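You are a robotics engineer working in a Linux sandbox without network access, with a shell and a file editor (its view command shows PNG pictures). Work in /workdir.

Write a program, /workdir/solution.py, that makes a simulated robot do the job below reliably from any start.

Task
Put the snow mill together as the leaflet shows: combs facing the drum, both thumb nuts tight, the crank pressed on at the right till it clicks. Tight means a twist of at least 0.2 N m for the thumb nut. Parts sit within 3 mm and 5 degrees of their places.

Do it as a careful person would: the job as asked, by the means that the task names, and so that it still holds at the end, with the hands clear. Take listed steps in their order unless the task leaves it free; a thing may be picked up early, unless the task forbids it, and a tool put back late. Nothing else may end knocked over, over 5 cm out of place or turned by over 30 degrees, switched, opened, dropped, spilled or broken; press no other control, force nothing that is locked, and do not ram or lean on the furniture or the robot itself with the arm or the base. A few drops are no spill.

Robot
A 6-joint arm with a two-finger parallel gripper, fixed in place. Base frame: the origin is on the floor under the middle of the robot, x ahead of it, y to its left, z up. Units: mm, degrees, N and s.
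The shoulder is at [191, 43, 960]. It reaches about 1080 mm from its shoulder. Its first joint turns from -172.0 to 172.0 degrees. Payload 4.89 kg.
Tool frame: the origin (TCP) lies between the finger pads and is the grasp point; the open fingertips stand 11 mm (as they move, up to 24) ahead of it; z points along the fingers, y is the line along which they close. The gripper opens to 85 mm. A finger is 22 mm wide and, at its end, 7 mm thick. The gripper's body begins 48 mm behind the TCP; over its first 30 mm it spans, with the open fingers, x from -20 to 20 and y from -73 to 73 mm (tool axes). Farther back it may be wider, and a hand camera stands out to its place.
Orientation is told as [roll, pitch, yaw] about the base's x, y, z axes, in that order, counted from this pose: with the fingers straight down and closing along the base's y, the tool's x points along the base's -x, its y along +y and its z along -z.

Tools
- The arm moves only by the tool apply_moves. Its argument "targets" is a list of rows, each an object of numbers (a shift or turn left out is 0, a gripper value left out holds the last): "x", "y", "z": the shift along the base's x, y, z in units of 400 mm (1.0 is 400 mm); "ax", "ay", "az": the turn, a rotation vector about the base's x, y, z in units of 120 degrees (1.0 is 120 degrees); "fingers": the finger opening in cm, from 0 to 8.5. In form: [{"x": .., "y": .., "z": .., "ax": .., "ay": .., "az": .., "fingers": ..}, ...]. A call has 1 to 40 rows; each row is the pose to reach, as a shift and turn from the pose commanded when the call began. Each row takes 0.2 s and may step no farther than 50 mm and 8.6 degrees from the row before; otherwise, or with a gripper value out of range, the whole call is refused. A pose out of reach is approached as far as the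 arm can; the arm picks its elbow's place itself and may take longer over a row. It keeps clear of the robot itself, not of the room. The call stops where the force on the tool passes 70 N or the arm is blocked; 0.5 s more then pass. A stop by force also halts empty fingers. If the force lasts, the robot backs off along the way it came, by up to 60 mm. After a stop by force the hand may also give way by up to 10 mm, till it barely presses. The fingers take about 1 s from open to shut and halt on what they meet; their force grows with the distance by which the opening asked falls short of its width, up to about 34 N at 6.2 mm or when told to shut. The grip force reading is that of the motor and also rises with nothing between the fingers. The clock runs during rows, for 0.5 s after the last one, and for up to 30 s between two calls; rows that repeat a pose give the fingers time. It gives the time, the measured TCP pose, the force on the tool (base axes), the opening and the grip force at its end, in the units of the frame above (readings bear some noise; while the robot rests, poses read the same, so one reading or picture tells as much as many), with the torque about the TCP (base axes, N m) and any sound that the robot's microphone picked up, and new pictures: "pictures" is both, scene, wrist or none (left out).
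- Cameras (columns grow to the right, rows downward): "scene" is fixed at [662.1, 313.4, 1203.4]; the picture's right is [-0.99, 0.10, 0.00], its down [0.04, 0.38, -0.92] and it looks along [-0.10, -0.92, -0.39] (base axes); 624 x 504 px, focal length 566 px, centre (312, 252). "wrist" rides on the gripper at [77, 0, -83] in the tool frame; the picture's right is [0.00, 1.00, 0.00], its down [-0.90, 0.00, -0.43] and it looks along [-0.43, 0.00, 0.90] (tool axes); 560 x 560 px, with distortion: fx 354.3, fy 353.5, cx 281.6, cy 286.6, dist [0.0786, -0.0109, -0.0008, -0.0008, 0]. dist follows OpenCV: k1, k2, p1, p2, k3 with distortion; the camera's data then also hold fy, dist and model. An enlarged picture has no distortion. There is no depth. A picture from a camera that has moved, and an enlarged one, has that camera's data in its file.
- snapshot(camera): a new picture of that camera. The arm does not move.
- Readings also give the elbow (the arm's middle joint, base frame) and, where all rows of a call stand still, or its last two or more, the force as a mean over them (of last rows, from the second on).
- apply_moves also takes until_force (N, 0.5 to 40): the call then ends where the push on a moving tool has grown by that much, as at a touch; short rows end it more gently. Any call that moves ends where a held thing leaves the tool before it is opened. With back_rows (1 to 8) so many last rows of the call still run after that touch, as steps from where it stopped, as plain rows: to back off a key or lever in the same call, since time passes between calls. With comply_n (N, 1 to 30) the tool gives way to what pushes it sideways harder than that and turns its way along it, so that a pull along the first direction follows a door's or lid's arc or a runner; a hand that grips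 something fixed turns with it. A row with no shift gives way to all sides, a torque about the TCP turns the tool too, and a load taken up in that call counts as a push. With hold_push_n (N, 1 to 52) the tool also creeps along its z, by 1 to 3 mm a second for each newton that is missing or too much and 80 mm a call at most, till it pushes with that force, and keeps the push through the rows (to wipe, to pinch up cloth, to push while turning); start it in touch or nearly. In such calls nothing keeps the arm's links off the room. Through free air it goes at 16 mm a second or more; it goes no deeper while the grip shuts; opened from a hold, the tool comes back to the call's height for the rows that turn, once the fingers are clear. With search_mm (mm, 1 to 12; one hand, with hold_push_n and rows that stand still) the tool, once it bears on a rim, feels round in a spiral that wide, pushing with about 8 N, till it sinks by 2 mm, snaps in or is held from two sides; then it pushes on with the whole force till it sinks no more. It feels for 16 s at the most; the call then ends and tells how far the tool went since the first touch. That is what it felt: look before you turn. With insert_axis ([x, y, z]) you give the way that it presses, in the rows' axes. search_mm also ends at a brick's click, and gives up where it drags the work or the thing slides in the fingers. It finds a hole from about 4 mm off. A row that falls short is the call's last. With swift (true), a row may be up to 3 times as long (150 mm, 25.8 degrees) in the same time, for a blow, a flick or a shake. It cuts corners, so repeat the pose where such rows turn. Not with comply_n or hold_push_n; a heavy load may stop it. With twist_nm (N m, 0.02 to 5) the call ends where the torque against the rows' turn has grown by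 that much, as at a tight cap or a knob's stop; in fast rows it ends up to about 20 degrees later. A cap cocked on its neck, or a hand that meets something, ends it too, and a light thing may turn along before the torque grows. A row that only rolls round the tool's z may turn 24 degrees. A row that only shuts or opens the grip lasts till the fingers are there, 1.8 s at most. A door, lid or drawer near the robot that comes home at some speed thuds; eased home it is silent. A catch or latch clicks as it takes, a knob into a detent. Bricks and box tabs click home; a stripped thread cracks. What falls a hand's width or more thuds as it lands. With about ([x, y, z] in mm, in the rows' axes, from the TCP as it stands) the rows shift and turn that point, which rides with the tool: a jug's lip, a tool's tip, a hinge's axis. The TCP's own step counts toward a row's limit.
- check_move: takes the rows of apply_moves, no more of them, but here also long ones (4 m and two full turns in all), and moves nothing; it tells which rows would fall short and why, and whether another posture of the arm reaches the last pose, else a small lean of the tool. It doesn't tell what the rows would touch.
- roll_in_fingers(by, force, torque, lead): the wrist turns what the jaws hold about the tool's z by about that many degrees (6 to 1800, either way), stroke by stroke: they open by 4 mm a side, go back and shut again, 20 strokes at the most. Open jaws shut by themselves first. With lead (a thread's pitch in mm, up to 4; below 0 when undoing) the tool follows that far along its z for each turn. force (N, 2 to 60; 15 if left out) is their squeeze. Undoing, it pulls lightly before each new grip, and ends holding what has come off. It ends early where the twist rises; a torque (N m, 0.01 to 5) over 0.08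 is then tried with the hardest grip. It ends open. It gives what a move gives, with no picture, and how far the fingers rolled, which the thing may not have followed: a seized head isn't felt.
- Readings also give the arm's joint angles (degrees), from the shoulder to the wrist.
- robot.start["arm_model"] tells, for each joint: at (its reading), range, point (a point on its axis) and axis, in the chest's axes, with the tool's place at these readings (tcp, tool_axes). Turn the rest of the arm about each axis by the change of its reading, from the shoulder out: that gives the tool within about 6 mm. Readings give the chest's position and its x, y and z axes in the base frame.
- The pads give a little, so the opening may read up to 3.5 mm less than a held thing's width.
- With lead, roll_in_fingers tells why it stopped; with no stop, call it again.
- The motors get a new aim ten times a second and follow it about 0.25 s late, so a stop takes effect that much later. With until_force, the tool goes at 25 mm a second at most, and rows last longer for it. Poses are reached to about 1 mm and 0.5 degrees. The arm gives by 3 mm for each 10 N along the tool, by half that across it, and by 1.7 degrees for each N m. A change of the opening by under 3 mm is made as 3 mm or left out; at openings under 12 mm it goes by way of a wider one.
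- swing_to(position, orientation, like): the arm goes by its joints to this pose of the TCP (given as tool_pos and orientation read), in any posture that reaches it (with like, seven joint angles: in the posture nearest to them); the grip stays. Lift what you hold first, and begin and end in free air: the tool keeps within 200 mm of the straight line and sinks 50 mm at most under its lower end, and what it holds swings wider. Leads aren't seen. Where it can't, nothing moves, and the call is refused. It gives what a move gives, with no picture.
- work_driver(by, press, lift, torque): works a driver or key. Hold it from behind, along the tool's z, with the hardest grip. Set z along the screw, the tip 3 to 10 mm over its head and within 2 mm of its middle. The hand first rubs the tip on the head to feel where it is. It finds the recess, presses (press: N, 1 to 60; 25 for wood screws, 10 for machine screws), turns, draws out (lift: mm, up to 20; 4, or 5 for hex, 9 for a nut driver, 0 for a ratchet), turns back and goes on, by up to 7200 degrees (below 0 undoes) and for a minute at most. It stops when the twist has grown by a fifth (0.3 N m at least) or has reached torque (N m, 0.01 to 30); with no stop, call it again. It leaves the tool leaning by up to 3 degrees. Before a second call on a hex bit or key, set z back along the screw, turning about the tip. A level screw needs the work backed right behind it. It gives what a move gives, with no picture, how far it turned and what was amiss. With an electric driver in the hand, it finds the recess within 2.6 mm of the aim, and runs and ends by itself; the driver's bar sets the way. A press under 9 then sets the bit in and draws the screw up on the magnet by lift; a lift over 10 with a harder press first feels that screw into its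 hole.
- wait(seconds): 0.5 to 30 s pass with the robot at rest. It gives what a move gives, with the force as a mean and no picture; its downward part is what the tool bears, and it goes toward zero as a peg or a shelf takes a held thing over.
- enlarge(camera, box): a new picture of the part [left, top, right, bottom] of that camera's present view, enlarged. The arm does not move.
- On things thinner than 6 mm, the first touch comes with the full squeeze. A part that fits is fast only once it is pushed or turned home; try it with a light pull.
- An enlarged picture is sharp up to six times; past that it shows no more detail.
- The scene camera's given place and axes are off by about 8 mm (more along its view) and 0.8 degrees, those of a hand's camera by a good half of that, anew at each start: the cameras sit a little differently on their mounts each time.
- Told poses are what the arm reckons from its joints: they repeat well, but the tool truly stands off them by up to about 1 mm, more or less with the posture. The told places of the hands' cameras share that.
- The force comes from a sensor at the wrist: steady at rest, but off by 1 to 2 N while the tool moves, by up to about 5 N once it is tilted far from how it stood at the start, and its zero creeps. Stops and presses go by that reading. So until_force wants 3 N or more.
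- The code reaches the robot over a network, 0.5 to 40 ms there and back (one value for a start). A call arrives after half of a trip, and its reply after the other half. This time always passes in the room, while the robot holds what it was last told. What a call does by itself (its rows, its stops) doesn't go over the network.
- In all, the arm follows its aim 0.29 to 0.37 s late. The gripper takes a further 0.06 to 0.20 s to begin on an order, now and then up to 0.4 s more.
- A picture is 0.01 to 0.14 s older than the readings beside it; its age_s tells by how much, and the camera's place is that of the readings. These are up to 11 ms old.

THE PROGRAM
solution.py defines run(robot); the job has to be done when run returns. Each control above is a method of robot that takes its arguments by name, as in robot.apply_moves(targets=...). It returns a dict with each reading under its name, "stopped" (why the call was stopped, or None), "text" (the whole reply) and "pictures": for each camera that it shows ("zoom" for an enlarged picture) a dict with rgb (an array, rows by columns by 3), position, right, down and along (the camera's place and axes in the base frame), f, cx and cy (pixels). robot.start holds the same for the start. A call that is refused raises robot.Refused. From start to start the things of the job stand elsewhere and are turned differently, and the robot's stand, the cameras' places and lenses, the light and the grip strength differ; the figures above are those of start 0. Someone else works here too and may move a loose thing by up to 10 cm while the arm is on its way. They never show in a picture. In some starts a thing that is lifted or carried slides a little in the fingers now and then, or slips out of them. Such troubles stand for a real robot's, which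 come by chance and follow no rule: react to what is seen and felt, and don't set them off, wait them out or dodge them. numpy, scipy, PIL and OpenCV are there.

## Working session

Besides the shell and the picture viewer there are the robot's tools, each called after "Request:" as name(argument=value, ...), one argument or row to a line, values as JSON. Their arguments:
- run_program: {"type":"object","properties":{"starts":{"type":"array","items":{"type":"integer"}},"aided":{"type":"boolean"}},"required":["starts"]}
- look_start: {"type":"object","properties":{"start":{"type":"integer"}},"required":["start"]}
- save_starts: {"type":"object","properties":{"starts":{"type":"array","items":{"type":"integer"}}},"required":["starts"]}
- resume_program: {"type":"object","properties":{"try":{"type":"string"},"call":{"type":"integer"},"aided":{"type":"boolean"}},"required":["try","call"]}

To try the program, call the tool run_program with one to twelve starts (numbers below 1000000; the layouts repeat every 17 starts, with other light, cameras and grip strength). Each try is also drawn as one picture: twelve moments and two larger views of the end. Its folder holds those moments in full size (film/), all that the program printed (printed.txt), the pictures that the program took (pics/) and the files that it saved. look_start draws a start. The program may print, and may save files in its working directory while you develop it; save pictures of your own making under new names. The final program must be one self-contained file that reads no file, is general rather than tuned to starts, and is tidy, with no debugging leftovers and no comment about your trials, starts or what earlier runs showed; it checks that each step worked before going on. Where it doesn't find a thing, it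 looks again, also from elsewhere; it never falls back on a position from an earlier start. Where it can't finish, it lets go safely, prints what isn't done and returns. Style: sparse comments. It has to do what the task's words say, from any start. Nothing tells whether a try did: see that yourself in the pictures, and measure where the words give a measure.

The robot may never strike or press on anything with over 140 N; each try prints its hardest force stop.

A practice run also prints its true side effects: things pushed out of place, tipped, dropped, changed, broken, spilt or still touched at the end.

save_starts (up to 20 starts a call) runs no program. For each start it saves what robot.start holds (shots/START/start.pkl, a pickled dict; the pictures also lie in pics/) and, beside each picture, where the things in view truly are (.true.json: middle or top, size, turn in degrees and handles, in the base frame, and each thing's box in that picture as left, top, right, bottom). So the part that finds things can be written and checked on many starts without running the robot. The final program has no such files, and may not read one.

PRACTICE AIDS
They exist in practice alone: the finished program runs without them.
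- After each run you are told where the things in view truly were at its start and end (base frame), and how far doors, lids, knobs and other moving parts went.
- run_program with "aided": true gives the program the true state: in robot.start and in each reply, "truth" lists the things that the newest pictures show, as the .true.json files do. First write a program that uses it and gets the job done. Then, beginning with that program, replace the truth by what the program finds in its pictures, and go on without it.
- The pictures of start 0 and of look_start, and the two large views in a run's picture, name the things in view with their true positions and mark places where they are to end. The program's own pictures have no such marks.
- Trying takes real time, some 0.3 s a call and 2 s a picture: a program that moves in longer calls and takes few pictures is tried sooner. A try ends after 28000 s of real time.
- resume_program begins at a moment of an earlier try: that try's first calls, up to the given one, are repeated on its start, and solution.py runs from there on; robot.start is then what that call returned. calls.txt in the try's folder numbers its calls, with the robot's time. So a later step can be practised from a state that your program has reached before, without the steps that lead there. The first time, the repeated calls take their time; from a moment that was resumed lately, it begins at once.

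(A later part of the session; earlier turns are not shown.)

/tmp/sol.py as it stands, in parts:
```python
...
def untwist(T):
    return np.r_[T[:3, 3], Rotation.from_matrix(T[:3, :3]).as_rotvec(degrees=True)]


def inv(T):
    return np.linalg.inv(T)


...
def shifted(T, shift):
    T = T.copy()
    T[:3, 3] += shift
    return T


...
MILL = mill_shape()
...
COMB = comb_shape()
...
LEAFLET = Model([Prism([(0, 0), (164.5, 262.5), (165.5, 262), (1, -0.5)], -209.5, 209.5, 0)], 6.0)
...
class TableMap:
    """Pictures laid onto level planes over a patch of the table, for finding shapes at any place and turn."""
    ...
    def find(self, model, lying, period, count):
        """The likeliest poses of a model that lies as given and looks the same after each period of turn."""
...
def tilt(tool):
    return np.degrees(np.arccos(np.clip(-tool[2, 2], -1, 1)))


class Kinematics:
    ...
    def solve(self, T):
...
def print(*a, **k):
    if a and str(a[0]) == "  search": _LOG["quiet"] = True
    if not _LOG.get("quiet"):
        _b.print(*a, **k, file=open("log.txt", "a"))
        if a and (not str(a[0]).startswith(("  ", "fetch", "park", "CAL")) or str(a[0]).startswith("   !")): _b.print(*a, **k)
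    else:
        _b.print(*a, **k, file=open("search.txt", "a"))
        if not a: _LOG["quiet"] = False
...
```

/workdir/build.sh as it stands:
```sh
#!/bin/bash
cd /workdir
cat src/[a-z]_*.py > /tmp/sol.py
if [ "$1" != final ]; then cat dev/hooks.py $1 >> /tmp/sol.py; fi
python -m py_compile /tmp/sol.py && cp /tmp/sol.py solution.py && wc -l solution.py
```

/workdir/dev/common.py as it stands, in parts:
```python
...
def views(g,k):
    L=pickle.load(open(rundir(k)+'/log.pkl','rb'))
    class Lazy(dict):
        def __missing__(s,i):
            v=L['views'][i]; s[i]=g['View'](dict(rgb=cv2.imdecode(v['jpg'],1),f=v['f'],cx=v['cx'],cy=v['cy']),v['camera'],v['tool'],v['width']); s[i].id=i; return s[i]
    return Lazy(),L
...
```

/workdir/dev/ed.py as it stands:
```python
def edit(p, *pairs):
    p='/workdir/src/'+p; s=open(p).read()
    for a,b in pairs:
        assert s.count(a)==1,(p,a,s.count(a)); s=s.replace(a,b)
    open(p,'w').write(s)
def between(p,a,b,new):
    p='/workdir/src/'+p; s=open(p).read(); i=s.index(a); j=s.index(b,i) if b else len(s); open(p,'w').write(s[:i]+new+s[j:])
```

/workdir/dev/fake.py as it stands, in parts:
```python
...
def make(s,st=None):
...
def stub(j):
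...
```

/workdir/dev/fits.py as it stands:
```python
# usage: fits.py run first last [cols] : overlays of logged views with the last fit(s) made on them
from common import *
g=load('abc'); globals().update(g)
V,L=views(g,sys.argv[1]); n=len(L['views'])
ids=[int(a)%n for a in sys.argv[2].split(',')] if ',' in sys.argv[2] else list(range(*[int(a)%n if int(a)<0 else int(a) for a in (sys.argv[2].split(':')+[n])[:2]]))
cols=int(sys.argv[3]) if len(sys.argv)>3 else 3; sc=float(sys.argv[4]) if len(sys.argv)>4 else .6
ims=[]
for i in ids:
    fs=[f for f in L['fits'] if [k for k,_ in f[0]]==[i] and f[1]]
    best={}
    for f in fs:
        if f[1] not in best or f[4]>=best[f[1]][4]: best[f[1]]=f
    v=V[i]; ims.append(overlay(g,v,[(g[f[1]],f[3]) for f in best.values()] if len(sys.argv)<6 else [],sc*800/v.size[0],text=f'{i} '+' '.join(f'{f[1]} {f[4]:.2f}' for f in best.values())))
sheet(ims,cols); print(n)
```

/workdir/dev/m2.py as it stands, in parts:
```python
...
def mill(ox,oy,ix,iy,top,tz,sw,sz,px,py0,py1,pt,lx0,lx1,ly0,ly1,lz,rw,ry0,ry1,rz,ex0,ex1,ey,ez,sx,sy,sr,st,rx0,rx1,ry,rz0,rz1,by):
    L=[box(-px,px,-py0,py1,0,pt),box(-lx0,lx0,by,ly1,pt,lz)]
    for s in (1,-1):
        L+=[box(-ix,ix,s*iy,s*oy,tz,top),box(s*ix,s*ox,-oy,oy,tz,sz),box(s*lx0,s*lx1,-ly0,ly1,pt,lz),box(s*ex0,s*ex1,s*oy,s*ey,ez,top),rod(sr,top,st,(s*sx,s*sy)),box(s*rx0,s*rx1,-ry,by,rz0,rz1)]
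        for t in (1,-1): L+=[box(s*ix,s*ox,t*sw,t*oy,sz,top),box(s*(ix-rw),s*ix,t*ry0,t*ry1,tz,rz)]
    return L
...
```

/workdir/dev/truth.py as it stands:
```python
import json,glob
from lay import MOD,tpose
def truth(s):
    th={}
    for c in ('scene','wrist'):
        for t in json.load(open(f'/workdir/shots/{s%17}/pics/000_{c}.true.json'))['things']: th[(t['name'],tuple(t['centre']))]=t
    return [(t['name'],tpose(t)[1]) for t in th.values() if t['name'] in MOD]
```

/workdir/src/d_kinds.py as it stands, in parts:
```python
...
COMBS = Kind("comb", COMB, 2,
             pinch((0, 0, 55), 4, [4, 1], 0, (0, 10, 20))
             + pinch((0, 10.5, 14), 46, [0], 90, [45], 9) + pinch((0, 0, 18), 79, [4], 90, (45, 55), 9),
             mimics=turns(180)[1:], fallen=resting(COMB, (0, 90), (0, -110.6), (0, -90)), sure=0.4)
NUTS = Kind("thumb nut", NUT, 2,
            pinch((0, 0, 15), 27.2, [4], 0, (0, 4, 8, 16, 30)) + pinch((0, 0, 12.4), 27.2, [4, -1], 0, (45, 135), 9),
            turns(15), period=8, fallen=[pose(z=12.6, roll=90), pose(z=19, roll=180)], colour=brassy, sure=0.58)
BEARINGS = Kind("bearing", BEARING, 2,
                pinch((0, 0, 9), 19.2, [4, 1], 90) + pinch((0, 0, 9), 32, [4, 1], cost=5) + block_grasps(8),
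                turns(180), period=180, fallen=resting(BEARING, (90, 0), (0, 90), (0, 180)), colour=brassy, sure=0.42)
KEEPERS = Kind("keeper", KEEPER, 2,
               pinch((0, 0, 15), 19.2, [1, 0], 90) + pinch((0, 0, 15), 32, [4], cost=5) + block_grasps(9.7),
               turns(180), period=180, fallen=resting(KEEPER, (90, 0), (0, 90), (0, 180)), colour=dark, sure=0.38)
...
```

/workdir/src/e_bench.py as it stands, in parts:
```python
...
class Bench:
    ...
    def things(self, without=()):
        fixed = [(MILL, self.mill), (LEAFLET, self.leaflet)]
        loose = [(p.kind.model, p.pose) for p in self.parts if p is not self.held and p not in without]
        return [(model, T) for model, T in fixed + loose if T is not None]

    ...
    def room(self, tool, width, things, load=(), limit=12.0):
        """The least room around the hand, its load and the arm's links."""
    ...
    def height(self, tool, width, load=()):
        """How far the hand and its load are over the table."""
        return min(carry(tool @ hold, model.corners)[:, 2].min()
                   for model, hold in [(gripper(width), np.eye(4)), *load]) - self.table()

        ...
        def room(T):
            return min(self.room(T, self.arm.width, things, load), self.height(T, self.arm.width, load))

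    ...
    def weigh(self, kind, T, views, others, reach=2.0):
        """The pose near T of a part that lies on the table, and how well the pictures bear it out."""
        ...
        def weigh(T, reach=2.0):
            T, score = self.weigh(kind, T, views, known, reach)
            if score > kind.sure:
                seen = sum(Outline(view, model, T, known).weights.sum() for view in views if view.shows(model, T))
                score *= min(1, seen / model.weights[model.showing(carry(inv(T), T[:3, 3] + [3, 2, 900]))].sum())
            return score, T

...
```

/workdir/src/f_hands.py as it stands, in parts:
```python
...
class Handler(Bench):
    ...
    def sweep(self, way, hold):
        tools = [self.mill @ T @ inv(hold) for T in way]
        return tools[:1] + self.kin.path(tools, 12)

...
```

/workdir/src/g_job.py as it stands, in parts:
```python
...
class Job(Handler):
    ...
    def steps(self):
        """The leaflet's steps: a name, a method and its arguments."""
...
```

```bash
cd /workdir/dev && cat > /tmp/q1.py <<'EOF'
from fake import *
for s in (6,12,4,0):
    j=stub(make(s))
    for name,step,kind,way,*_ in list(j.steps())[:2]:
        print(s,name,untwist(j.mill).round())
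        for g_ in kind.grasps:
            if g_.cost>0.1 and g_.cost!=20: continue
            tools=j.sweep(way,g_.hold)
            P=[j.kin.solve(T) for T in tools]
            th=[(MILL,j.mill),(LEAFLET,j.leaflet)]
            print('   cost',g_.cost,'tilt',round(tilt(tools[-1])),'roll',round(P[0].roll),round(P[-1].roll),'spare',np.min([p.spare for p in P],0).round(),'room',round(min(j.room(T,g_.width,th) for T in tools),1),'h',round(min(j.height(T,g_.width) for T in tools)))
        break
EOF
PYTHONPATH=. python /tmp/q1.py
```

```text
Traceback (most recent call last):
  File "/tmp/q1.py", line 1, in <module>
    from fake import *
  File "/workdir/dev/fake.py", line 2, in <module>
    from common import *
  File "/workdir/dev/common.py", line 5, in <module>
    import numpy as np, cv2
ModuleNotFoundError: No module named 'cv2'
```

```bash
cd /workdir/dev && echo "PP=$PYTHONPATH"; PYTHONPATH=.:$PYTHONPATH python /tmp/q1.py
```

```text
6 drawer [ 589. -441.  740.   -0.   -0. -135.]
   cost 0.0 tilt 36 roll 173 175 spare [183. 405. 660.] room -16.2 h 26
   cost 0.0 tilt 24 roll 172 174 spare [238. 350. 597.] room -17.4 h 26
   cost 0.0 tilt 12 roll 170 173 spare [295. 292. 530.] room -12.1 h 27
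   cost 0.0 tilt 0 roll 169 172 spare [353. 234. 462.] room 5.0 h 28
   cost 0.0 tilt 12 roll 168 172 spare [409. 178. 399.] room 12.0 h 27
   cost 0.0 tilt 24 roll 167 171 spare [457. 129. 344.] room 12.0 h 26
   cost 0.0 tilt 36 roll 167 172 spare [493.  87. 294.] room 12.0 h 26
   cost 20.0 tilt 36 roll -13 -8 spare [493.  87. 294.] room 12.0 h 26
   cost 20.0 tilt 24 roll -13 -9 spare [457. 129. 344.] room 12.0 h 26
   cost 20.0 tilt 12 roll -12 -8 spare [409. 178. 399.] room 12.0 h 27
   cost 20.0 tilt 0 roll -11 -8 spare [353. 234. 462.] room 5.0 h 28
   cost 20.0 tilt 12 roll -10 -7 spare [295. 292. 530.] room -12.1 h 27
   cost 20.0 tilt 24 roll -8 -6 spare [238. 350. 597.] room -17.4 h 26
   cost 20.0 tilt 36 roll -7 -5 spare [183. 405. 660.] room -16.2 h 26
12 drawer [ 661. -576.  739.    0.    0. -135.]
   cost 0.0 tilt 36 roll 172 174 spare [ 38. 550. 817.] room -16.2 h 26
   cost 0.0 tilt 24 roll 170 172 spare [ 93. 495. 750.] room -17.4 h 26
   cost 0.0 tilt 12 roll 169 171 spare [151. 437. 678.] room -12.1 h 27
   cost 0.0 tilt 0 roll 168 170 spare [208. 379. 605.] room 5.0 h 28
   cost 0.0 tilt 12 roll 167 170 spare [262. 325. 534.] room 12.0 h 27
   cost 0.0 tilt 24 roll 167 170 spare [310. 277. 469.] room 12.0 h 26
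   cost 0.0 tilt 36 roll 167 170 spare [346. 239. 412.] room 12.0 h 26
   cost 20.0 tilt 36 roll -13 -10 spare [346. 239. 412.] room 12.0 h 26
   cost 20.0 tilt 24 roll -13 -10 spare [310. 277. 469.] room 12.0 h 26
   cost 20.0 tilt 12 roll -13 -10 spare [262. 325. 534.] room 12.0 h 27
   cost 20.0 tilt 0 roll -12 -10 spare [208. 379. 605.] room 5.0 h 28
   cost 20.0 tilt 12 roll -11 -9 spare [151. 437. 678.] room -12.1 h 27
   cost 20.0 tilt 24 roll -10 -8 spare [ 93. 495. 750.] room -17.4 h 26
   cost 20.0 tilt 36 roll -8 -6 spare [ 38. 550. 817.] room -16.2 h 26
4 drawer [ 558. -685.  740.   -0.   -0. -135.]
   cost 0.0 tilt 36 roll 163 165 spare [ 24. 564. 694.] room -16.2 h 26
   cost 0.0 tilt 24 roll 160 163 spare [ 79. 510. 627.] room -17.4 h 26
   cost 0.0 tilt 12 roll 157 160 spare [135. 453. 556.] room -12.1 h 27
   cost 0.0 tilt 0 roll 155 159 spare [191. 397. 484.] room 5.0 h 28
   cost 0.0 tilt 12 roll 153 157 spare [244. 344. 414.] room 12.0 h 27
   cost 0.0 tilt 24 roll 153 157 spare [291. 296. 350.] room 12.0 h 26
   cost 0.0 tilt 36 roll 153 158 spare [328. 259. 293.] room 12.0 h 26
   cost 20.0 tilt 36 roll -27 -22 spare [328. 259. 293.] room 12.0 h 26
   cost 20.0 tilt 24 roll -27 -23 spare [291. 296. 350.] room 12.0 h 26
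   cost 20.0 tilt 12 roll -27 -23 spare [244. 344. 414.] room 12.0 h 27
   cost 20.0 tilt 0 roll -25 -21 spare [191. 397. 484.] room 5.0 h 28
   cost 20.0 tilt 12 roll -23 -20 spare [135. 453. 556.] room -12.1 h 27
   cost 20.0 tilt 24 roll -20 -17 spare [ 79. 510. 627.] room -17.4 h 26
   cost 20.0 tilt 36 roll -17 -15 spare [ 24. 564. 694.] room -16.2 h 26
0 drawer [ 589. -576.  738.   -0.    0. -135.]
   cost 0.0 tilt 36 roll 168 170 spare [ 88. 500. 699.] room -16.2 h 26
   cost 0.0 tilt 24 roll 166 169 spare [143. 445. 633.] room -17.4 h 26
   cost 0.0 tilt 12 roll 164 167 spare [200. 387. 563.] room -12.1 h 27
   cost 0.0 tilt 0 roll 162 166 spare [258. 330. 492.] room 5.0 h 29
   cost 0.0 tilt 12 roll 161 165 spare [312. 274. 423.] room 12.0 h 27
   cost 0.0 tilt 24 roll 160 164 spare [361. 226. 360.] room 12.0 h 26
   cost 0.0 tilt 36 roll 160 165 spare [397. 187. 306.] room 12.0 h 26
   cost 20.0 tilt 36 roll -20 -15 spare [397. 187. 306.] room 12.0 h 26
   cost 20.0 tilt 24 roll -20 -16 spare [361. 226. 360.] room 12.0 h 26
   cost 20.0 tilt 12 roll -19 -15 spare [312. 274. 423.] room 12.0 h 27
   cost 20.0 tilt 0 roll -18 -14 spare [258. 330. 492.] room 5.0 h 29
   cost 20.0 tilt 12 roll -16 -13 spare [200. 387. 563.] room -12.1 h 27
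   cost 20.0 tilt 24 roll -14 -11 spare [143. 445. 633.] room -17.4 h 26
   cost 20.0 tilt 36 roll -12 -10 spare [ 88. 500. 699.] room -16.2 h 26
```

```bash
cd /workdir/dev && export PYTHONPATH=.:$PYTHONPATH && python -c "
from ed import *
edit('d_arm.py',('abs(posture.roll) < 170','abs(posture.roll) < 174'))" && (python fake.py 6 & python fake.py 12; wait); cd .. && ./build.sh
```

```text
12 22 s; park thumb nut ; park comb ; keeper 4.1 12 35.2; park keeper ;   span 40 -50 5.499993
6 22 s; park comb ; park thumb nut 
1851 solution.py
```

Request:
run_program(
  starts=[1,2,4,6,9,12,13,14,15,16],
)

```text
start 1: the program ran to its end; ended at 1429 s after 843 calls; force stops 0; side effects: none; picture: runs/025_start1/film.png
truly, at the start (base frame, mm): snow screen middle [353.0, -430.0, 751.0], turned 109.0 degrees; snow drawer middle [492.0, -709.0, 766.0], turned 38.0 degrees; brass bearing middle [490.0, -468.0, 748.0], turned 45.0 degrees; bearing keeper middle [564.0, -632.0, 750.0], turned -43.0 degrees; steel comb middle [239.0, -531.0, 770.0], turned -124.0 degrees; brass bearing middle [256.0, -703.0, 748.0], turned -77.0 degrees; bearing keeper middle [588.0, -495.0, 750.0], turned 91.0 degrees; steel comb middle [154.0, -601.0, 770.0], turned -131.0 degrees; toothed drum middle [27.0, -672.0, 773.0], turned 128.0 degrees; mill hopper middle [269.0, -848.0, 765.0], turned -50.0 degrees; hopper lid middle [84.0, -767.0, 756.0], turned 151.0 degrees; thumb nut middle [453.0, -577.0, 749.0], turned -179.0 degrees; thumb nut middle [419.0, -517.0, 749.0], turned 113.0 degrees; mill crank middle [165.0, -684.0, 751.0], turned -137.0 degrees; drum rest middle [33.0, -666.0, 757.0], turned -142.0 degrees
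truly, at the end (base frame, mm): snow screen middle [370.0, -637.0, 817.0], turned -135.0 degrees; snow drawer middle [371.0, -640.0, 772.0], turned -135.0 degrees; bearing keeper middle [411.0, -614.0, 850.0], turned 45.0 degrees; brass bearing middle [411.0, -614.0, 832.0], turned -135.0 degrees; toothed drum middle [372.0, -652.0, 840.0], turned 135.0 degrees; mill hopper middle [378.0, -647.0, 885.0], turned 45.0 degrees; hopper lid middle [378.0, -647.0, 918.0], turned 135.0 degrees; thumb nut middle [350.0, -565.0, 873.0], turned -149.0 degrees; thumb nut middle [406.0, -729.0, 873.0], turned 105.0 degrees; mill crank middle [314.0, -712.0, 808.0], turned -43.0 degrees; leaflet middle [593.0, -862.0, 873.0], turned -135.0 degrees
cpu 57

start 2: the program ran to its end; ended at 1750 s after 1074 calls; force stops 0; side effects: none; picture: runs/025_start2/film.png
truly, at the start (base frame, mm): snow screen middle [556.0, -205.0, 751.0], turned -46.0 degrees; snow drawer middle [684.0, -353.0, 766.0], turned 18.0 degrees; brass bearing middle [298.0, -414.0, 748.0], turned 21.0 degrees; bearing keeper middle [603.0, -425.0, 750.0], turned -49.0 degrees; steel comb middle [445.0, -351.0, 770.0], turned -31.0 degrees; brass bearing middle [631.0, -239.0, 748.0], turned 152.0 degrees; bearing keeper middle [494.0, -291.0, 750.0], turned -47.0 degrees; steel comb middle [357.0, -375.0, 770.0], turned -11.0 degrees; toothed drum middle [129.0, -581.0, 773.0], turned 129.0 degrees; mill hopper middle [367.0, -799.0, 765.0], turned -61.0 degrees; hopper lid middle [252.0, -697.0, 756.0], turned -138.0 degrees; thumb nut middle [417.0, -424.0, 749.0], turned 77.0 degrees; thumb nut middle [372.0, -488.0, 749.0], turned -3.0 degrees; mill crank middle [358.0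, -614.0, 751.0], turned -132.0 degrees; turntable platter middle [785.0, -191.0, 756.0], turned 45.0 degrees
truly, at the end (base frame, mm): snow screen middle [476.0, -532.0, 817.0], turned -135.0 degrees; snow drawer middle [478.0, -533.0, 772.0], turned -135.0 degrees; bearing keeper middle [452.0, -573.0, 850.0], turned -135.0 degrees; brass bearing middle [452.0, -573.0, 832.0], turned -135.0 degrees; toothed drum middle [479.0, -546.0, 840.0], turned 135.0 degrees; mill hopper middle [484.0, -540.0, 885.0], turned 45.0 degrees; hopper lid middle [484.0, -540.0, 918.0], turned -135.0 degrees; thumb nut middle [456.0, -459.0, 873.0], turned 164.0 degrees; thumb nut middle [513.0, -623.0, 873.0], turned -15.0 degrees; mill crank middle [421.0, -605.0, 808.0], turned -44.0 degrees; leaflet middle [706.0, -645.0, 873.0], turned -143.0 degrees
truly, parts that move: light switch rocker turns from -7 (shut) to 7 (open) degrees: 7 at the start, 7 to 7 on the way, 7 at the end
   ! the arm stopped short: stopped in row 2: the held thing left the tool; the commanded pose is now the measured one (call 162, view 28)
   ! the drawer slipped out of the fingers (call 162, view 28)
   ! the arm stopped short: stopped in row 10: the held thing left the tool; the commanded pose is now the measured one (call 296, view 42)
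   ! the bearing slipped out of the fingers (call 296, view 42)
   ! the arm stopped short: stopped in row 4: the held thing left the tool; the commanded pose is now the measured one (call 448, view 60)
   ! the comb slipped out of the fingers (call 448, view 60)
   ! the lid does not go in (call 1052, view 105)
cpu 98

start 4: the program ran to its end; ended at 1665 s after 1057 calls; force stops 0; side effects: none; picture: runs/025_start4/film.png
truly, at the start (base frame, mm): snow screen middle [620.0, -494.0, 751.0], turned -127.0 degrees; snow drawer middle [736.0, -612.0, 766.0], turned -147.0 degrees; brass bearing middle [590.0, -335.0, 748.0], turned -126.0 degrees; bearing keeper middle [573.0, -569.0, 750.0], turned 144.0 degrees; steel comb middle [424.0, -531.0, 770.0], turned -132.0 degrees; brass bearing middle [666.0, -354.0, 748.0], turned -98.0 degrees; bearing keeper middle [842.0, -485.0, 750.0], turned 52.0 degrees; steel comb middle [346.0, -612.0, 770.0], turned -135.0 degrees; toothed drum middle [218.0, -720.0, 773.0], turned 129.0 degrees; mill hopper middle [435.0, -913.0, 765.0], turned -50.0 degrees; hopper lid middle [289.0, -837.0, 756.0], turned 44.0 degrees; thumb nut middle [512.0, -513.0, 749.0], turned -29.0 degrees; thumb nut middle [426.0, -590.0, 749.0], turned 43.0 degrees; mill crank middle [375.0, -756.0, 751.0], turned -130.0 degrees
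truly, at the end (base frame, mm): snow screen middle [546.0, -673.0, 817.0], turned -135.0 degrees; snow drawer middle [548.0, -675.0, 772.0], turned -135.0 degrees; bearing keeper middle [588.0, -650.0, 850.0], turned -135.0 degrees; brass bearing middle [588.0, -649.0, 832.0], turned -135.0 degrees; toothed drum middle [550.0, -688.0, 840.0], turned 135.0 degrees; mill hopper middle [555.0, -682.0, 885.0], turned -135.0 degrees; hopper lid middle [555.0, -682.0, 918.0], turned 45.0 degrees; thumb nut middle [583.0, -764.0, 873.0], turned -62.0 degrees; thumb nut middle [527.0, -600.0, 873.0], turned 30.0 degrees; mill crank middle [492.0, -747.0, 808.0], turned -44.0 degrees; leaflet middle [774.0, -835.0, 873.0], turned -132.0 degrees
   ! no clear way for the hand (call 115, view 20)
   ! no clear way for the hand (call 118, view 20)
   ! the arm stopped short: stopped in row 1: the held thing left the tool; the commanded pose is now the measured one (call 149, view 22)
   ! the drawer slipped out of the fingers (call 149, view 22)
cpu 63

start 6: the program ran to its end; ended at 1409 s after 800 calls; force stops 0; side effects: none; picture: runs/025_start6/film.png
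truly, at the start (base frame, mm): snow screen middle [689.0, -215.0, 751.0], turned 110.0 degrees; snow drawer middle [846.0, -313.0, 766.0], turned 24.0 degrees; brass bearing middle [380.0, -316.0, 748.0], turned -39.0 degrees; bearing keeper middle [510.0, -537.0, 750.0], turned -17.0 degrees; steel comb middle [539.0, -163.0, 770.0], turned 145.0 degrees; brass bearing middle [668.0, -573.0, 748.0], turned 174.0 degrees; bearing keeper middle [779.0, -417.0, 750.0], turned -51.0 degrees; steel comb middle [475.0, -312.0, 770.0], turned -53.0 degrees; toothed drum middle [269.0, -449.0, 773.0], turned 126.0 degrees; mill hopper middle [450.0, -673.0, 765.0], turned 26.0 degrees; hopper lid middle [323.0, -529.0, 756.0], turned -134.0 degrees; thumb nut middle [550.0, -264.0, 749.0], turned -41.0 degrees; thumb nut middle [456.0, -392.0, 749.0], turned 49.0 degrees; mill crank middle [409.0, -452.0, 751.0], turned -129.0 degrees; drum rest middle [276.0, -443.0, 757.0], turned -144.0 degrees
truly, at the end (base frame, mm): snow screen middle [582.0, -425.0, 817.0], turned -135.0 degrees; snow drawer middle [583.0, -428.0, 772.0], turned -135.0 degrees; brass bearing middle [623.0, -402.0, 832.0], turned 45.0 degrees; bearing keeper middle [623.0, -402.0, 850.0], turned -135.0 degrees; toothed drum middle [585.0, -440.0, 840.0], turned 135.0 degrees; mill hopper middle [590.0, -435.0, 885.0], turned 45.0 degrees; hopper lid middle [590.0, -435.0, 918.0], turned -135.0 degrees; thumb nut middle [562.0, -353.0, 873.0], turned -72.0 degrees; thumb nut middle [619.0, -517.0, 873.0], turned 28.0 degrees; mill crank middle [527.0, -500.0, 808.0], turned -44.0 degrees; leaflet middle [805.0, -650.0, 873.0], turned -135.0 degrees
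cpu 52

start 9: the program ran to its end; ended at 1427 s after 863 calls; force stops 0; side effects: none; picture: runs/025_start9/film.png
truly, at the start (base frame, mm): snow screen middle [346.0, -304.0, 751.0], turned 2.0 degrees; snow drawer middle [439.0, -409.0, 766.0], turned -36.0 degrees; brass bearing middle [308.0, -426.0, 748.0], turned 70.0 degrees; bearing keeper middle [449.0, -592.0, 750.0], turned 42.0 degrees; steel comb middle [213.0, -377.0, 770.0], turned -161.0 degrees; brass bearing middle [360.0, -462.0, 748.0], turned 6.0 degrees; bearing keeper middle [378.0, -647.0, 750.0], turned 124.0 degrees; steel comb middle [115.0, -471.0, 770.0], turned 118.0 degrees; toothed drum middle [38.0, -555.0, 773.0], turned 134.0 degrees; mill hopper middle [226.0, -788.0, 765.0], turned -131.0 degrees; hopper lid middle [48.0, -713.0, 756.0], turned -117.0 degrees; thumb nut middle [200.0, -503.0, 749.0], turned 50.0 degrees; thumb nut middle [164.0, -648.0, 749.0], turned -126.0 degrees; mill crank middle [114.0, -585.0, 751.0], turned -133.0 degrees
truly, at the end (base frame, mm): snow screen middle [299.0, -568.0, 817.0], turned -135.0 degrees; snow drawer middle [301.0, -569.0, 772.0], turned -135.0 degrees; brass bearing middle [340.0, -543.0, 832.0], turned 45.0 degrees; bearing keeper middle [340.0, -544.0, 850.0], turned 45.0 degrees; toothed drum middle [302.0, -581.0, 840.0], turned 135.0 degrees; mill hopper middle [307.0, -577.0, 885.0], turned -135.0 degrees; hopper lid middle [307.0, -576.0, 918.0], turned -45.0 degrees; thumb nut middle [336.0, -658.0, 873.0], turned 80.0 degrees; thumb nut middle [279.0, -494.0, 873.0], turned 179.0 degrees; mill crank middle [244.0, -641.0, 808.0], turned -44.0 degrees; leaflet middle [559.0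, -700.0, 873.0], turned -139.0 degrees; drum rest middle [43.0, -549.0, 757.0], turned -136.0 degrees
truly, parts that move: light switch rocker turns from -7 (shut) to 7 (open) degrees: 7 at the start, 7 to 7 on the way, 7 at the end
   ! the bearing is no longer there (call 227, view 32)
cpu 65

start 12: the program ran to its end; ended at 230 s after 178 calls; force stops 0; side effects: sm drawer is still touched; picture: runs/025_start12/film.png
truly, at the start (base frame, mm): snow screen middle [809.0, -345.0, 751.0], turned 44.0 degrees; snow drawer middle [913.0, -446.0, 766.0], turned -134.0 degrees; brass bearing middle [861.0, -297.0, 748.0], turned 44.0 degrees; bearing keeper middle [821.0, -541.0, 750.0], turned 11.0 degrees; steel comb middle [562.0, -376.0, 770.0], turned 12.0 degrees; brass bearing middle [777.0, -434.0, 748.0], turned 37.0 degrees; bearing keeper middle [735.0, -476.0, 750.0], turned -128.0 degrees; steel comb middle [505.0, -499.0, 770.0], turned 125.0 degrees; toothed drum middle [350.0, -562.0, 773.0], turned 137.0 degrees; mill hopper middle [576.0, -744.0, 765.0], turned 33.0 degrees; hopper lid middle [362.0, -692.0, 756.0], turned -123.0 degrees; thumb nut middle [641.0, -424.0, 749.0], turned -85.0 degrees; thumb nut middle [580.0, -461.0, 749.0], turned -129.0 degrees; mill crank middle [465.0, -586.0, 751.0], turned -128.0 degrees
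truly, at the end (base frame, mm): snow screen middle [809.0, -345.0, 751.0], turned 44.0 degrees; snow drawer middle [900.0, -440.0, 887.0], turned -134.0 degrees; brass bearing middle [861.0, -297.0, 748.0], turned 44.0 degrees; bearing keeper middle [821.0, -541.0, 750.0], turned 11.0 degrees; steel comb middle [562.0, -376.0, 770.0], turned 12.0 degrees; brass bearing middle [777.0, -434.0, 748.0], turned 37.0 degrees; bearing keeper middle [735.0, -476.0, 750.0], turned -128.0 degrees; steel comb middle [464.0, -689.0, 770.0], turned 75.0 degrees; toothed drum middle [350.0, -562.0, 773.0], turned 137.0 degrees; mill hopper middle [576.0, -744.0, 765.0], turned 33.0 degrees; hopper lid middle [362.0, -692.0, 756.0], turned -123.0 degrees; thumb nut middle [641.0, -424.0, 749.0], turned -85.0 degrees; thumb nut middle [661.0, -349.0, 749.0], turned -112.0 degrees; mill crank middle [465.0, -586.0, 751.0], turned -128.0 degrees; turntable platter middle [962.0, -226.0, 756.0], turned 45.0 degrees; leaflet middle [856.0, -793.0, 873.0], turned -136.0 degrees
   ! no clear way for the hand (call 146, view 22)
   ! no clear way for the hand (call 152, view 22)
   ! no place to put the drawer down (call 152, view 22)
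   ! no clear way for the hand (call 158, view 22)
   ! no place to put the drawer down (call 158, view 22)
   ! no clear way for the hand (call 164, view 22)
   ! no place to put the drawer down (call 164, view 22)
   ! no clear way for the hand (call 170, view 22)
   ! no place to put the drawer down (call 170, view 22)
   ! no clear way for the hand (call 176, view 22)
   ! no clear way for the hand (call 176, view 22)
Stopped, because no clear way for the hand. Not fitted: drawer, screen, right bearing, left bearing, back comb, front comb, drum, right keeper, left keeper, hopper, back thumb nut, front thumb nut, crank, lid
   ! no place to put the drawer down (call 176, view 22)
While withdrawing: no place to put the drawer down
cpu 49

start 13: the program ran to its end; ended at 1412 s after 831 calls; force stops 0; side effects: none; picture: runs/025_start13/film.png
truly, at the start (base frame, mm): snow screen middle [575.0, -222.0, 751.0], turned -51.0 degrees; snow drawer middle [777.0, -376.0, 766.0], turned -50.0 degrees; brass bearing middle [643.0, -383.0, 748.0], turned 139.0 degrees; bearing keeper middle [543.0, -316.0, 750.0], turned -144.0 degrees; steel comb middle [514.0, -355.0, 770.0], turned 132.0 degrees; brass bearing middle [591.0, -360.0, 748.0], turned -31.0 degrees; bearing keeper middle [385.0, -428.0, 750.0], turned -158.0 degrees; steel comb middle [441.0, -368.0, 770.0], turned 133.0 degrees; toothed drum middle [219.0, -577.0, 773.0], turned 127.0 degrees; mill hopper middle [443.0, -713.0, 765.0], turned 140.0 degrees; hopper lid middle [269.0, -657.0, 756.0], turned -130.0 degrees; thumb nut middle [649.0, -443.0, 749.0], turned -130.0 degrees; thumb nut middle [438.0, -451.0, 749.0], turned -46.0 degrees; mill crank middle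 [382.0, -579.0, 751.0], turned -117.0 degrees
truly, at the end (base frame, mm): snow screen middle [547.0, -532.0, 817.0], turned -135.0 degrees; snow drawer middle [548.0, -533.0, 772.0], turned -135.0 degrees; bearing keeper middle [522.0, -574.0, 850.0], turned -135.0 degrees; brass bearing middle [523.0, -573.0, 832.0], turned 45.0 degrees; toothed drum middle [550.0, -546.0, 840.0], turned 135.0 degrees; mill hopper middle [555.0, -541.0, 885.0], turned -135.0 degrees; hopper lid middle [555.0, -541.0, 918.0], turned -135.0 degrees; thumb nut middle [527.0, -459.0, 873.0], turned -174.0 degrees; thumb nut middle [583.0, -623.0, 873.0], turned -62.0 degrees; mill crank middle [492.0, -606.0, 808.0], turned -44.0 degrees; leaflet middle [799.0, -639.0, 873.0], turned -132.0 degrees
cpu 66

start 14: the program ran to its end; ended at 1404 s after 826 calls; force stops 0; side effects: none; picture: runs/025_start14/film.png
truly, at the start (base frame, mm): snow screen middle [596.0, -368.0, 751.0], turned 44.0 degrees; snow drawer middle [760.0, -447.0, 766.0], turned 40.0 degrees; brass bearing middle [521.0, -264.0, 748.0], turned 107.0 degrees; bearing keeper middle [568.0, -464.0, 750.0], turned -160.0 degrees; steel comb middle [400.0, -462.0, 770.0], turned 145.0 degrees; brass bearing middle [439.0, -347.0, 748.0], turned -41.0 degrees; bearing keeper middle [611.0, -205.0, 750.0], turned 53.0 degrees; steel comb middle [261.0, -520.0, 770.0], turned 142.0 degrees; toothed drum middle [173.0, -620.0, 773.0], turned 151.0 degrees; mill hopper middle [421.0, -769.0, 765.0], turned 77.0 degrees; hopper lid middle [242.0, -700.0, 756.0], turned -122.0 degrees; thumb nut middle [430.0, -427.0, 749.0], turned 135.0 degrees; thumb nut middle [361.0, -504.0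, 749.0], turned 107.0 degrees; mill crank middle [341.0, -630.0, 751.0], turned -139.0 degrees
truly, at the end (base frame, mm): snow screen middle [511.0, -567.0, 817.0], turned -135.0 degrees; snow drawer middle [512.0, -569.0, 772.0], turned -135.0 degrees; brass bearing middle [553.0, -544.0, 832.0], turned 45.0 degrees; bearing keeper middle [553.0, -544.0, 850.0], turned -135.0 degrees; toothed drum middle [514.0, -582.0, 840.0], turned 135.0 degrees; mill hopper middle [519.0, -576.0, 885.0], turned 45.0 degrees; hopper lid middle [520.0, -577.0, 918.0], turned -135.0 degrees; thumb nut middle [491.0, -494.0, 873.0], turned 119.0 degrees; thumb nut middle [548.0, -658.0, 873.0], turned 93.0 degrees; mill crank middle [457.0, -642.0, 808.0], turned -45.0 degrees; leaflet middle [734.0, -791.0, 873.0], turned -135.0 degrees
cpu 55

start 15: the program ran to its end; ended at 966 s after 641 calls; force stops 0; side effects: none; picture: runs/025_start15/film.png
truly, at the start (base frame, mm): snow screen middle [626.0, -652.0, 751.0], turned -75.0 degrees; snow drawer middle [493.0, -840.0, 766.0], turned -122.0 degrees; brass bearing middle [483.0, -709.0, 748.0], turned -115.0 degrees; bearing keeper middle [543.0, -570.0, 750.0], turned 125.0 degrees; steel comb middle [521.0, -456.0, 770.0], turned -42.0 degrees; brass bearing middle [533.0, -736.0, 748.0], turned -136.0 degrees; bearing keeper middle [235.0, -636.0, 750.0], turned -145.0 degrees; steel comb middle [445.0, -397.0, 770.0], turned -91.0 degrees; toothed drum middle [346.0, -284.0, 773.0], turned 46.0 degrees; mill hopper middle [179.0, -482.0, 765.0], turned 51.0 degrees; hopper lid middle [213.0, -327.0, 756.0], turned 151.0 degrees; thumb nut middle [490.0, -517.0, 749.0], turned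 -164.0 degrees; thumb nut middle [427.0, -488.0, 749.0], turned 55.0 degrees; mill crank middle [300.0, -413.0, 751.0], turned 140.0 degrees; drum rest middle [353.0, -289.0, 757.0], turned 136.0 degrees
truly, at the end (base frame, mm): snow screen middle [352.0, -581.0, 817.0], turned 135.0 degrees; snow drawer middle [350.0, -583.0, 772.0], turned 135.0 degrees; bearing keeper middle [311.0, -558.0, 850.0], turned 135.0 degrees; steel comb middle [359.0, -574.0, 848.0], turned 135.0 degrees; brass bearing middle [376.0, -623.0, 832.0], turned 135.0 degrees; bearing keeper middle [512.0, -770.0, 756.0], turned 42.0 degrees; steel comb middle [326.0, -607.0, 848.0], turned -46.0 degrees; toothed drum middle [337.0, -583.0, 840.0], turned 45.0 degrees; hopper lid middle [213.0, -327.0, 756.0], turned 151.0 degrees; thumb nut middle [498.0, -605.0, 749.0], turned -140.0 degrees; thumb nut middle [399.0, -731.0, 749.0], turned 37.0 degrees; mill crank middle [300.0, -413.0, 751.0], turned 140.0 degrees; turntable platter middle [693.0, -891.0, 756.0], turned -45.0 degrees
   ! the comb is not found (call 366, view 53)
   ! the arm stopped short: stopped in row 7: the held thing left the tool; the commanded pose is now the measured one (call 554, view 75)
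   ! the keeper slipped out of the fingers (call 554, view 75)
   ! no way to bring the keeper to the mill (call 576, view 80)
   ! no way to bring the keeper to the mill (call 585, view 82)
   ! no way to bring the keeper to the mill (call 594, view 84)
   ! no way to bring the keeper to the mill (call 603, view 86)
   ! no way to bring the keeper to the mill (call 612, view 88)
   ! no way to bring the keeper to the mill (call 621, view 90)
   ! no way to bring the keeper to the mill (call 630, view 92)
   ! no way to bring the keeper to the mill (call 639, view 94)
   ! no way to bring the keeper to the mill (call 639, view 94)
Stopped, because no way to bring the keeper to the mill. Not fitted: left keeper, hopper, back thumb nut, front thumb nut, crank, lid
cpu 126

start 16: the program ran to its end; ended at 1437 s after 856 calls; force stops 0; side effects: none; picture: runs/025_start16/film.png
truly, at the start (base frame, mm): snow screen middle [532.0, -250.0, 751.0], turned -118.0 degrees; snow drawer middle [630.0, -522.0, 766.0], turned -36.0 degrees; brass bearing middle [505.0, -687.0, 748.0], turned 121.0 degrees; bearing keeper middle [630.0, -393.0, 750.0], turned -174.0 degrees; steel comb middle [431.0, -384.0, 770.0], turned -75.0 degrees; brass bearing middle [531.0, -465.0, 748.0], turned -136.0 degrees; bearing keeper middle [734.0, -479.0, 750.0], turned 111.0 degrees; steel comb middle [248.0, -444.0, 770.0], turned 16.0 degrees; toothed drum middle [175.0, -549.0, 773.0], turned 137.0 degrees; mill hopper middle [337.0, -800.0, 765.0], turned 90.0 degrees; hopper lid middle [170.0, -696.0, 756.0], turned -97.0 degrees; thumb nut middle [312.0, -476.0, 749.0], turned -47.0 degrees; thumb nut middle [334.0, -531.0, 749.0], turned 15.0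 degrees; mill crank middle [262.0, -609.0, 751.0], turned -116.0 degrees; turntable platter middle [749.0, -226.0, 756.0], turned 45.0 degrees
truly, at the end (base frame, mm): snow screen middle [440.0, -568.0, 817.0], turned -135.0 degrees; snow drawer middle [442.0, -570.0, 772.0], turned -135.0 degrees; brass bearing middle [482.0, -543.0, 832.0], turned -135.0 degrees; bearing keeper middle [482.0, -543.0, 850.0], turned 45.0 degrees; toothed drum middle [443.0, -581.0, 840.0], turned 135.0 degrees; mill hopper middle [448.0, -576.0, 885.0], turned 45.0 degrees; hopper lid middle [448.0, -576.0, 918.0], turned -45.0 degrees; thumb nut middle [477.0, -658.0, 873.0], turned -54.0 degrees; thumb nut middle [421.0, -494.0, 873.0], turned 0.0 degrees; mill crank middle [385.0, -640.0, 808.0], turned -42.0 degrees; leaflet middle [738.0, -682.0, 873.0], turned -133.0 degrees; drum rest middle [180.0, -542.0, 757.0], turned -133.0 degrees
cpu 63
```

```bash
cd /workdir && tail -42 runs/025_start12/log.txt | cut -c1-170 | head -30; echo; sed -n 1,22p runs/025_start4/log.txt | cut -c1-170; echo; tail -22 runs/025_start2/log.txt | cut -c1-150; cut -c1-130 runs/025_start15/search.txt
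```

```text
   cannot pass 149
   cannot pass 150
   cannot pass 151
   cannot pass 152
   ! no clear way for the hand (call 152, view 22)
   ! no place to put the drawer down (call 152, view 22)
   cannot pass 153
   cannot pass 154
   cannot pass 155
   cannot pass 156
   cannot pass 157
   cannot pass 158
   ! no clear way for the hand (call 158, view 22)
   ! no place to put the drawer down (call 158, view 22)
   cannot pass 159
   cannot pass 160
   cannot pass 161
   cannot pass 162
   cannot pass 163
   cannot pass 164
   ! no clear way for the hand (call 164, view 22)
   ! no place to put the drawer down (call 164, view 22)
   cannot pass 165
   cannot pass 166
   cannot pass 167
   cannot pass 168
   cannot pass 169
   cannot pass 170
   ! no clear way for the hand (call 170, view 22)
   ! no place to put the drawer down (call 170, view 22)

CAL [ 553.6  -682.8   738.43    0.11    0.1  -134.99] [-1.63 -0.39  6.31  0.08  0.31  0.21] 0.7702054918542149
  == step 0 call 65 view 17
park thumb nut [-120. -220.    0.    0.    0.    0.] 0.0
  locate thumb nut 0.75 [-0.15  0.47 -0.07 -0.    0.    0.14]
  grip thumb nut 24.9 27.2 [ 0.2 -0.1  0.3]
  regard [0.49 0.67 0.61] [-0.45 -0.09 -0.    0.05  0.08  0.01] [-0.46  0.03  0.24]
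fetch drawer 2.5 0 28
  locate drawer 0.79 [-0.32 -0.02 -0.09 -0.01 -0.   -0.09]
  grip drawer 12.0 12 [-0.4  0.2  0.6]
   cannot pass 113
   cannot pass 114
   cannot pass 115
   ! no clear way for the hand (call 115, view 20)
   cannot pass 116
   cannot pass 117
   cannot pass 118
   ! no clear way for the hand (call 118, view 20)
  regard [0.47 0.68 0.83] [ 0.11 -0.07  0.34  0.   -2.35 -0.11] [-0.16  0.32 -1.02]
fetch drawer 1.5 0 28
  locate drawer 0.84 [-0.57 -0.06  0.13 -0.   -0.    0.06]
  grip drawer 12.0 12 [-0.2 -0.1  0.4]
   ~ 208.7 149 {'stopped': 'stopped in row 1: the held thing left the tool; the commanded pose is now the measured one'}

  confirm crank [-0.42  0.05  0.4   0.01 -0.01 -0.1 ] 0.75 0.63
  == step 13 call 982 view 102
fetch lid 0.0 0 37.6
  locate lid 0.89 [-0.88 -0.53 -0.16  0.   -0.02  0.02]
  grip lid 21.6 21.6 [-0.6 -1.   0.4]
  regard [0.53 0.45 0.49] [ 0.  0.  0. -0. -0. -0.] [-0.55 -0.85 -0.17]
  mill [-0.21 -0.14 -0.13  0.01 -0.    0.02] 0.8
  lower [0. 0.] [ 0.91  0.31 11.93 -0.15 -0.59  0.09]
  lower [-0.55  0.  ] [ 0.32  0.59 11.73  0.16  0.16  0.19]
  lower [ 0.   -0.55] [-0.4  -1.41  5.03 -0.39 -0.32 -0.01]
  lower [-0.55 -0.55] [-0.63 -0.22 10.83  0.32  0.01  0.09]
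  lower [ 0.55 -0.55] [ 0.33 -0.88 10.03 -0.23  0.26  0.19]
  lower [ 0.  -1.1] [ 0.05 -0.79  9.73  0.2  -0.06 -0.01]
  lower [0.55 0.  ] [ 0.77  0.22 10.53 -0.08  0.43  0.19]
  lower [-0.55 -1.1 ] [-0.3  -1.03  4.53 -0.55 -0.17 -0.11]
  lower [ 0.55 -1.1 ] [ 0.05 -1.21  4.73 -0.21 -0.06 -0.01]
   ! the lid does not go in (call 1052, view 105)
  regard [0.53 0.72 0.79] [-0.71  0.27  3.91  0.06 -0.39  0.98] [-0.43 -0.7  -1.01]
  mill [-0.09 -0.15 -0.1   0.   -0.    0.03] 0.78
  lower [0. 0.] [-0.17 -0.3   0.58  0.04 -0.3  -0.  ]
  confirm lid [-0.11 -0.96  0.25  0.39 -0.36 -0.24] 0.8 0.84
cpu 98
  search hopper [0.78 0.45 0.43 0.31 0.27] [1. 1. 1. 1. 1.] 0.78 [193.  39.] 
  search lid [0.91 0.3  0.29 0.28 0.27] [1. 1. 1. 1. 1.] 0.91 [279. -94.] 
  search drawer [0.89 0.89 0.89 0.42 0.42] [1. 1. 1. 1. 1.] 0.89 [-283.   71.] 
  search screen [0.67 0.5  0.38 0.37 0.34] [1. 1. 1. 1. 1.] 0.67 [-244. -157.] 
  search drum rest [0.54 0.54 0.29 0.26 0.22] [1. 1. 1. 1. 1.] 0.54 [ 207. -220.] 
  search drum [0.47 0.28 0.21 0.19 0.19] [1. 1. 1. 1. 1.] 0.47 [ 216. -219.] 
  search crank [0.61 0.2  0.19 0.17 0.15] [1. 1. 1. 1. 1.] 0.61 [155. -94.] 
  search comb [0.54 0.34 0.27 0.23 0.2 ] [1. 1. 1. 1. 1.] 0.54 [  65. -209.] 
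  search thumb nut [0.93 0.87 0.38 0.36 0.34] [1. 1. 1. 1. 1.] 0.93 [ -52. -156.] 0.87 [  13. -131.] 
  search bearing [0.64 0.64 0.57 0.32 0.17] [1. 1. 1. 1. 1.] 0.64 [-237.  -32.] 0.57 [-183.  -15.] 
  search keeper [0.64 0.63 0.5  0.3  0.24] [1. 1. 1. 1. 1.] 0.64 [-127. -156.] 0.50 [ 43. 109.] 
  search comb [0.3  0.3  0.25 0.09 0.08] [1. 1. 1. 1. 1.] 
  search comb [0.38 0.38 0.38 0.37 0.37] [-0.35 -0.35 -0.35 -0.35 -0.35] 
  search comb [0.26 0.25 0.24 0.22 0.21] [-0.   -0.   -0.   -0.   -0.35] 
  search comb [0.61 0.24 0.23 0.22 0.09] [ 1. -0.  1. -0. -0.] 0.61 [ -30. -221.] 
  search comb [0.56 0.55 0.38 0.25 0.19] [ 1.    1.   -0.    1.   -0.35] 0.56 [ -30. -221.] 
  search keeper [0.55 0.55 0.49 0.42 0.42] [ 0.  0. -0. -0.  0.] 0.55 [-246.    7.] 
  search keeper [0.55 0.55 0.49 0.49 0.31] [ 0.  0. -0. -0. -0.] 0.55 [-247.    7.] 
```

```bash
cd /workdir/dev && python fits.py 025_start2 104,105,106 3 0.55 && cp ../v/t.png ../v/a.png && python fits.py 025_start15 11,12,13,14,15,16 3 0.55 x && cp ../v/t.png ../v/b.png; grep -n "view\|regard" ../runs/025_start2/log.txt | tail -5
```

```text
108
94
190:  regard [0.37 0.74 0.64] [-1.28  0.09  0.33  0.27 -1.35 -0.14] [-0.06 -0.41 -0.68]
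197:  == step 13 call 982 view 102
201:  regard [0.53 0.45 0.49] [ 0.  0.  0. -0. -0. -0.] [-0.55 -0.85 -0.17]
212:   ! the lid does not go in (call 1052, view 105)
213:  regard [0.53 0.72 0.79] [-0.71  0.27  3.91  0.06 -0.39  0.98] [-0.43 -0.7  -1.01]
```

View /workdir/v/b.png

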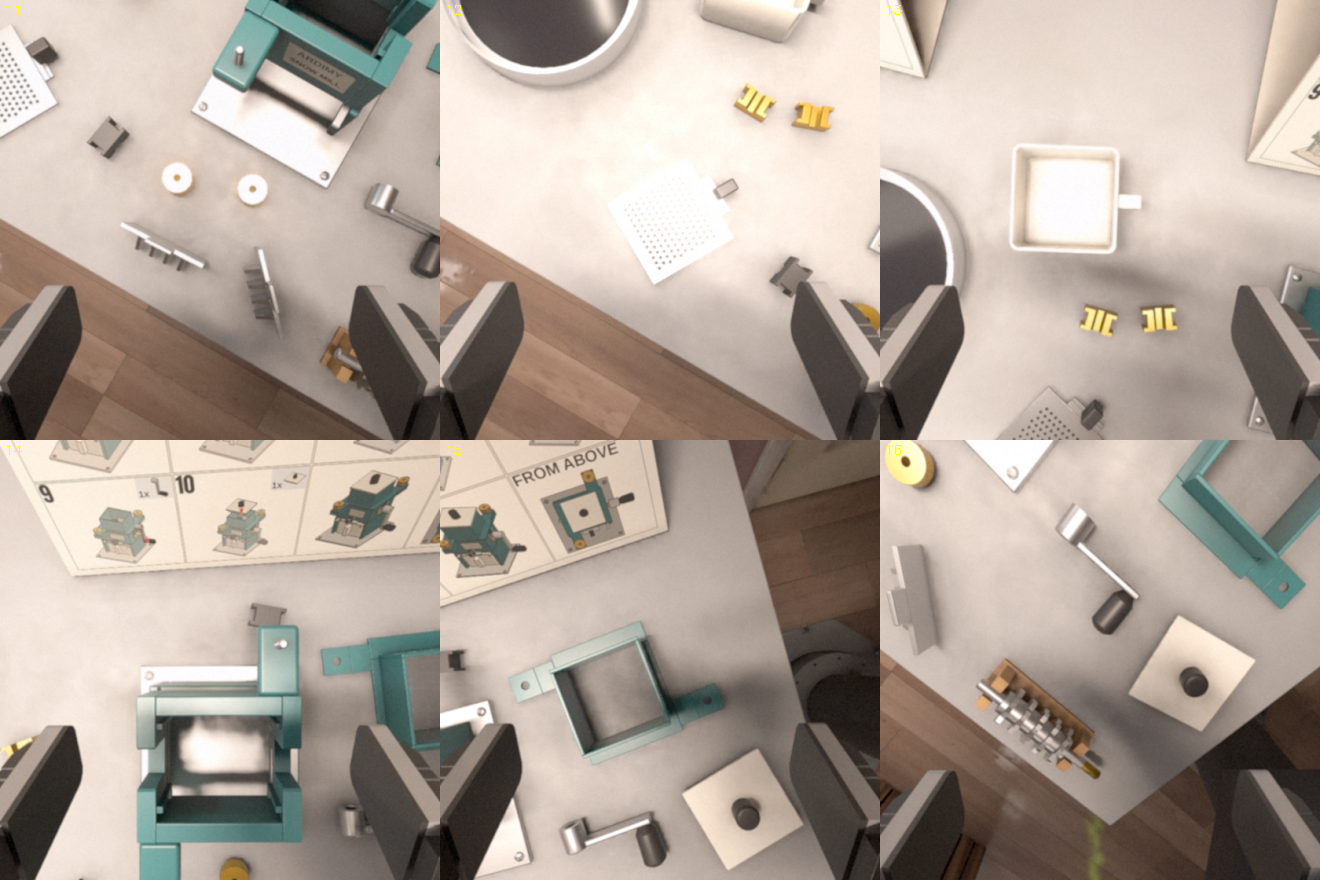

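```bash
cd /workdir/dev && cat > /tmp/q2.py <<'EOF'
from fake import *
V,L=views(g,'025_start15'); st=L['states'][0]
j=make(15,st); j.arm.mount=st['mount']
tr=[T for n,T in truth(15) if n=='steel comb']
for T in tr: print(untwist(inv(j.mill)@T))
j.parts=[p for p in j.parts if p.kind not in (COMBS,NUTS,BEARINGS,KEEPERS)]
known=j.things()
for vs in ([V[i] for i in range(11,17)],[V[i] for i in range(11,23)]):
    plan=TableMap(vs,j.mill,(-450,420),(-330,230),known)
    G=plan.find(COMB,np.eye(4),360,200)
    for k,T in enumerate(G):
        u=untwist(inv(j.mill)@T)
        if k<26 or np.hypot(u[0]+30,u[1]+221)<25: print(k,u[[0,1,5]].round(),round(j.weigh(COMBS,T,vs,known)[1],2),end=' | ')
    print()
    for T in tr: print('true',j.weigh(COMBS,shifted(T,[0,0,j.mill[2,3]-740]),vs,known)[1])
EOF
python /tmp/q2.py
```

```text
Traceback (most recent call last):
  File "/tmp/q2.py", line 1, in <module>
    from fake import *
ModuleNotFoundError: No module named 'fake'
```

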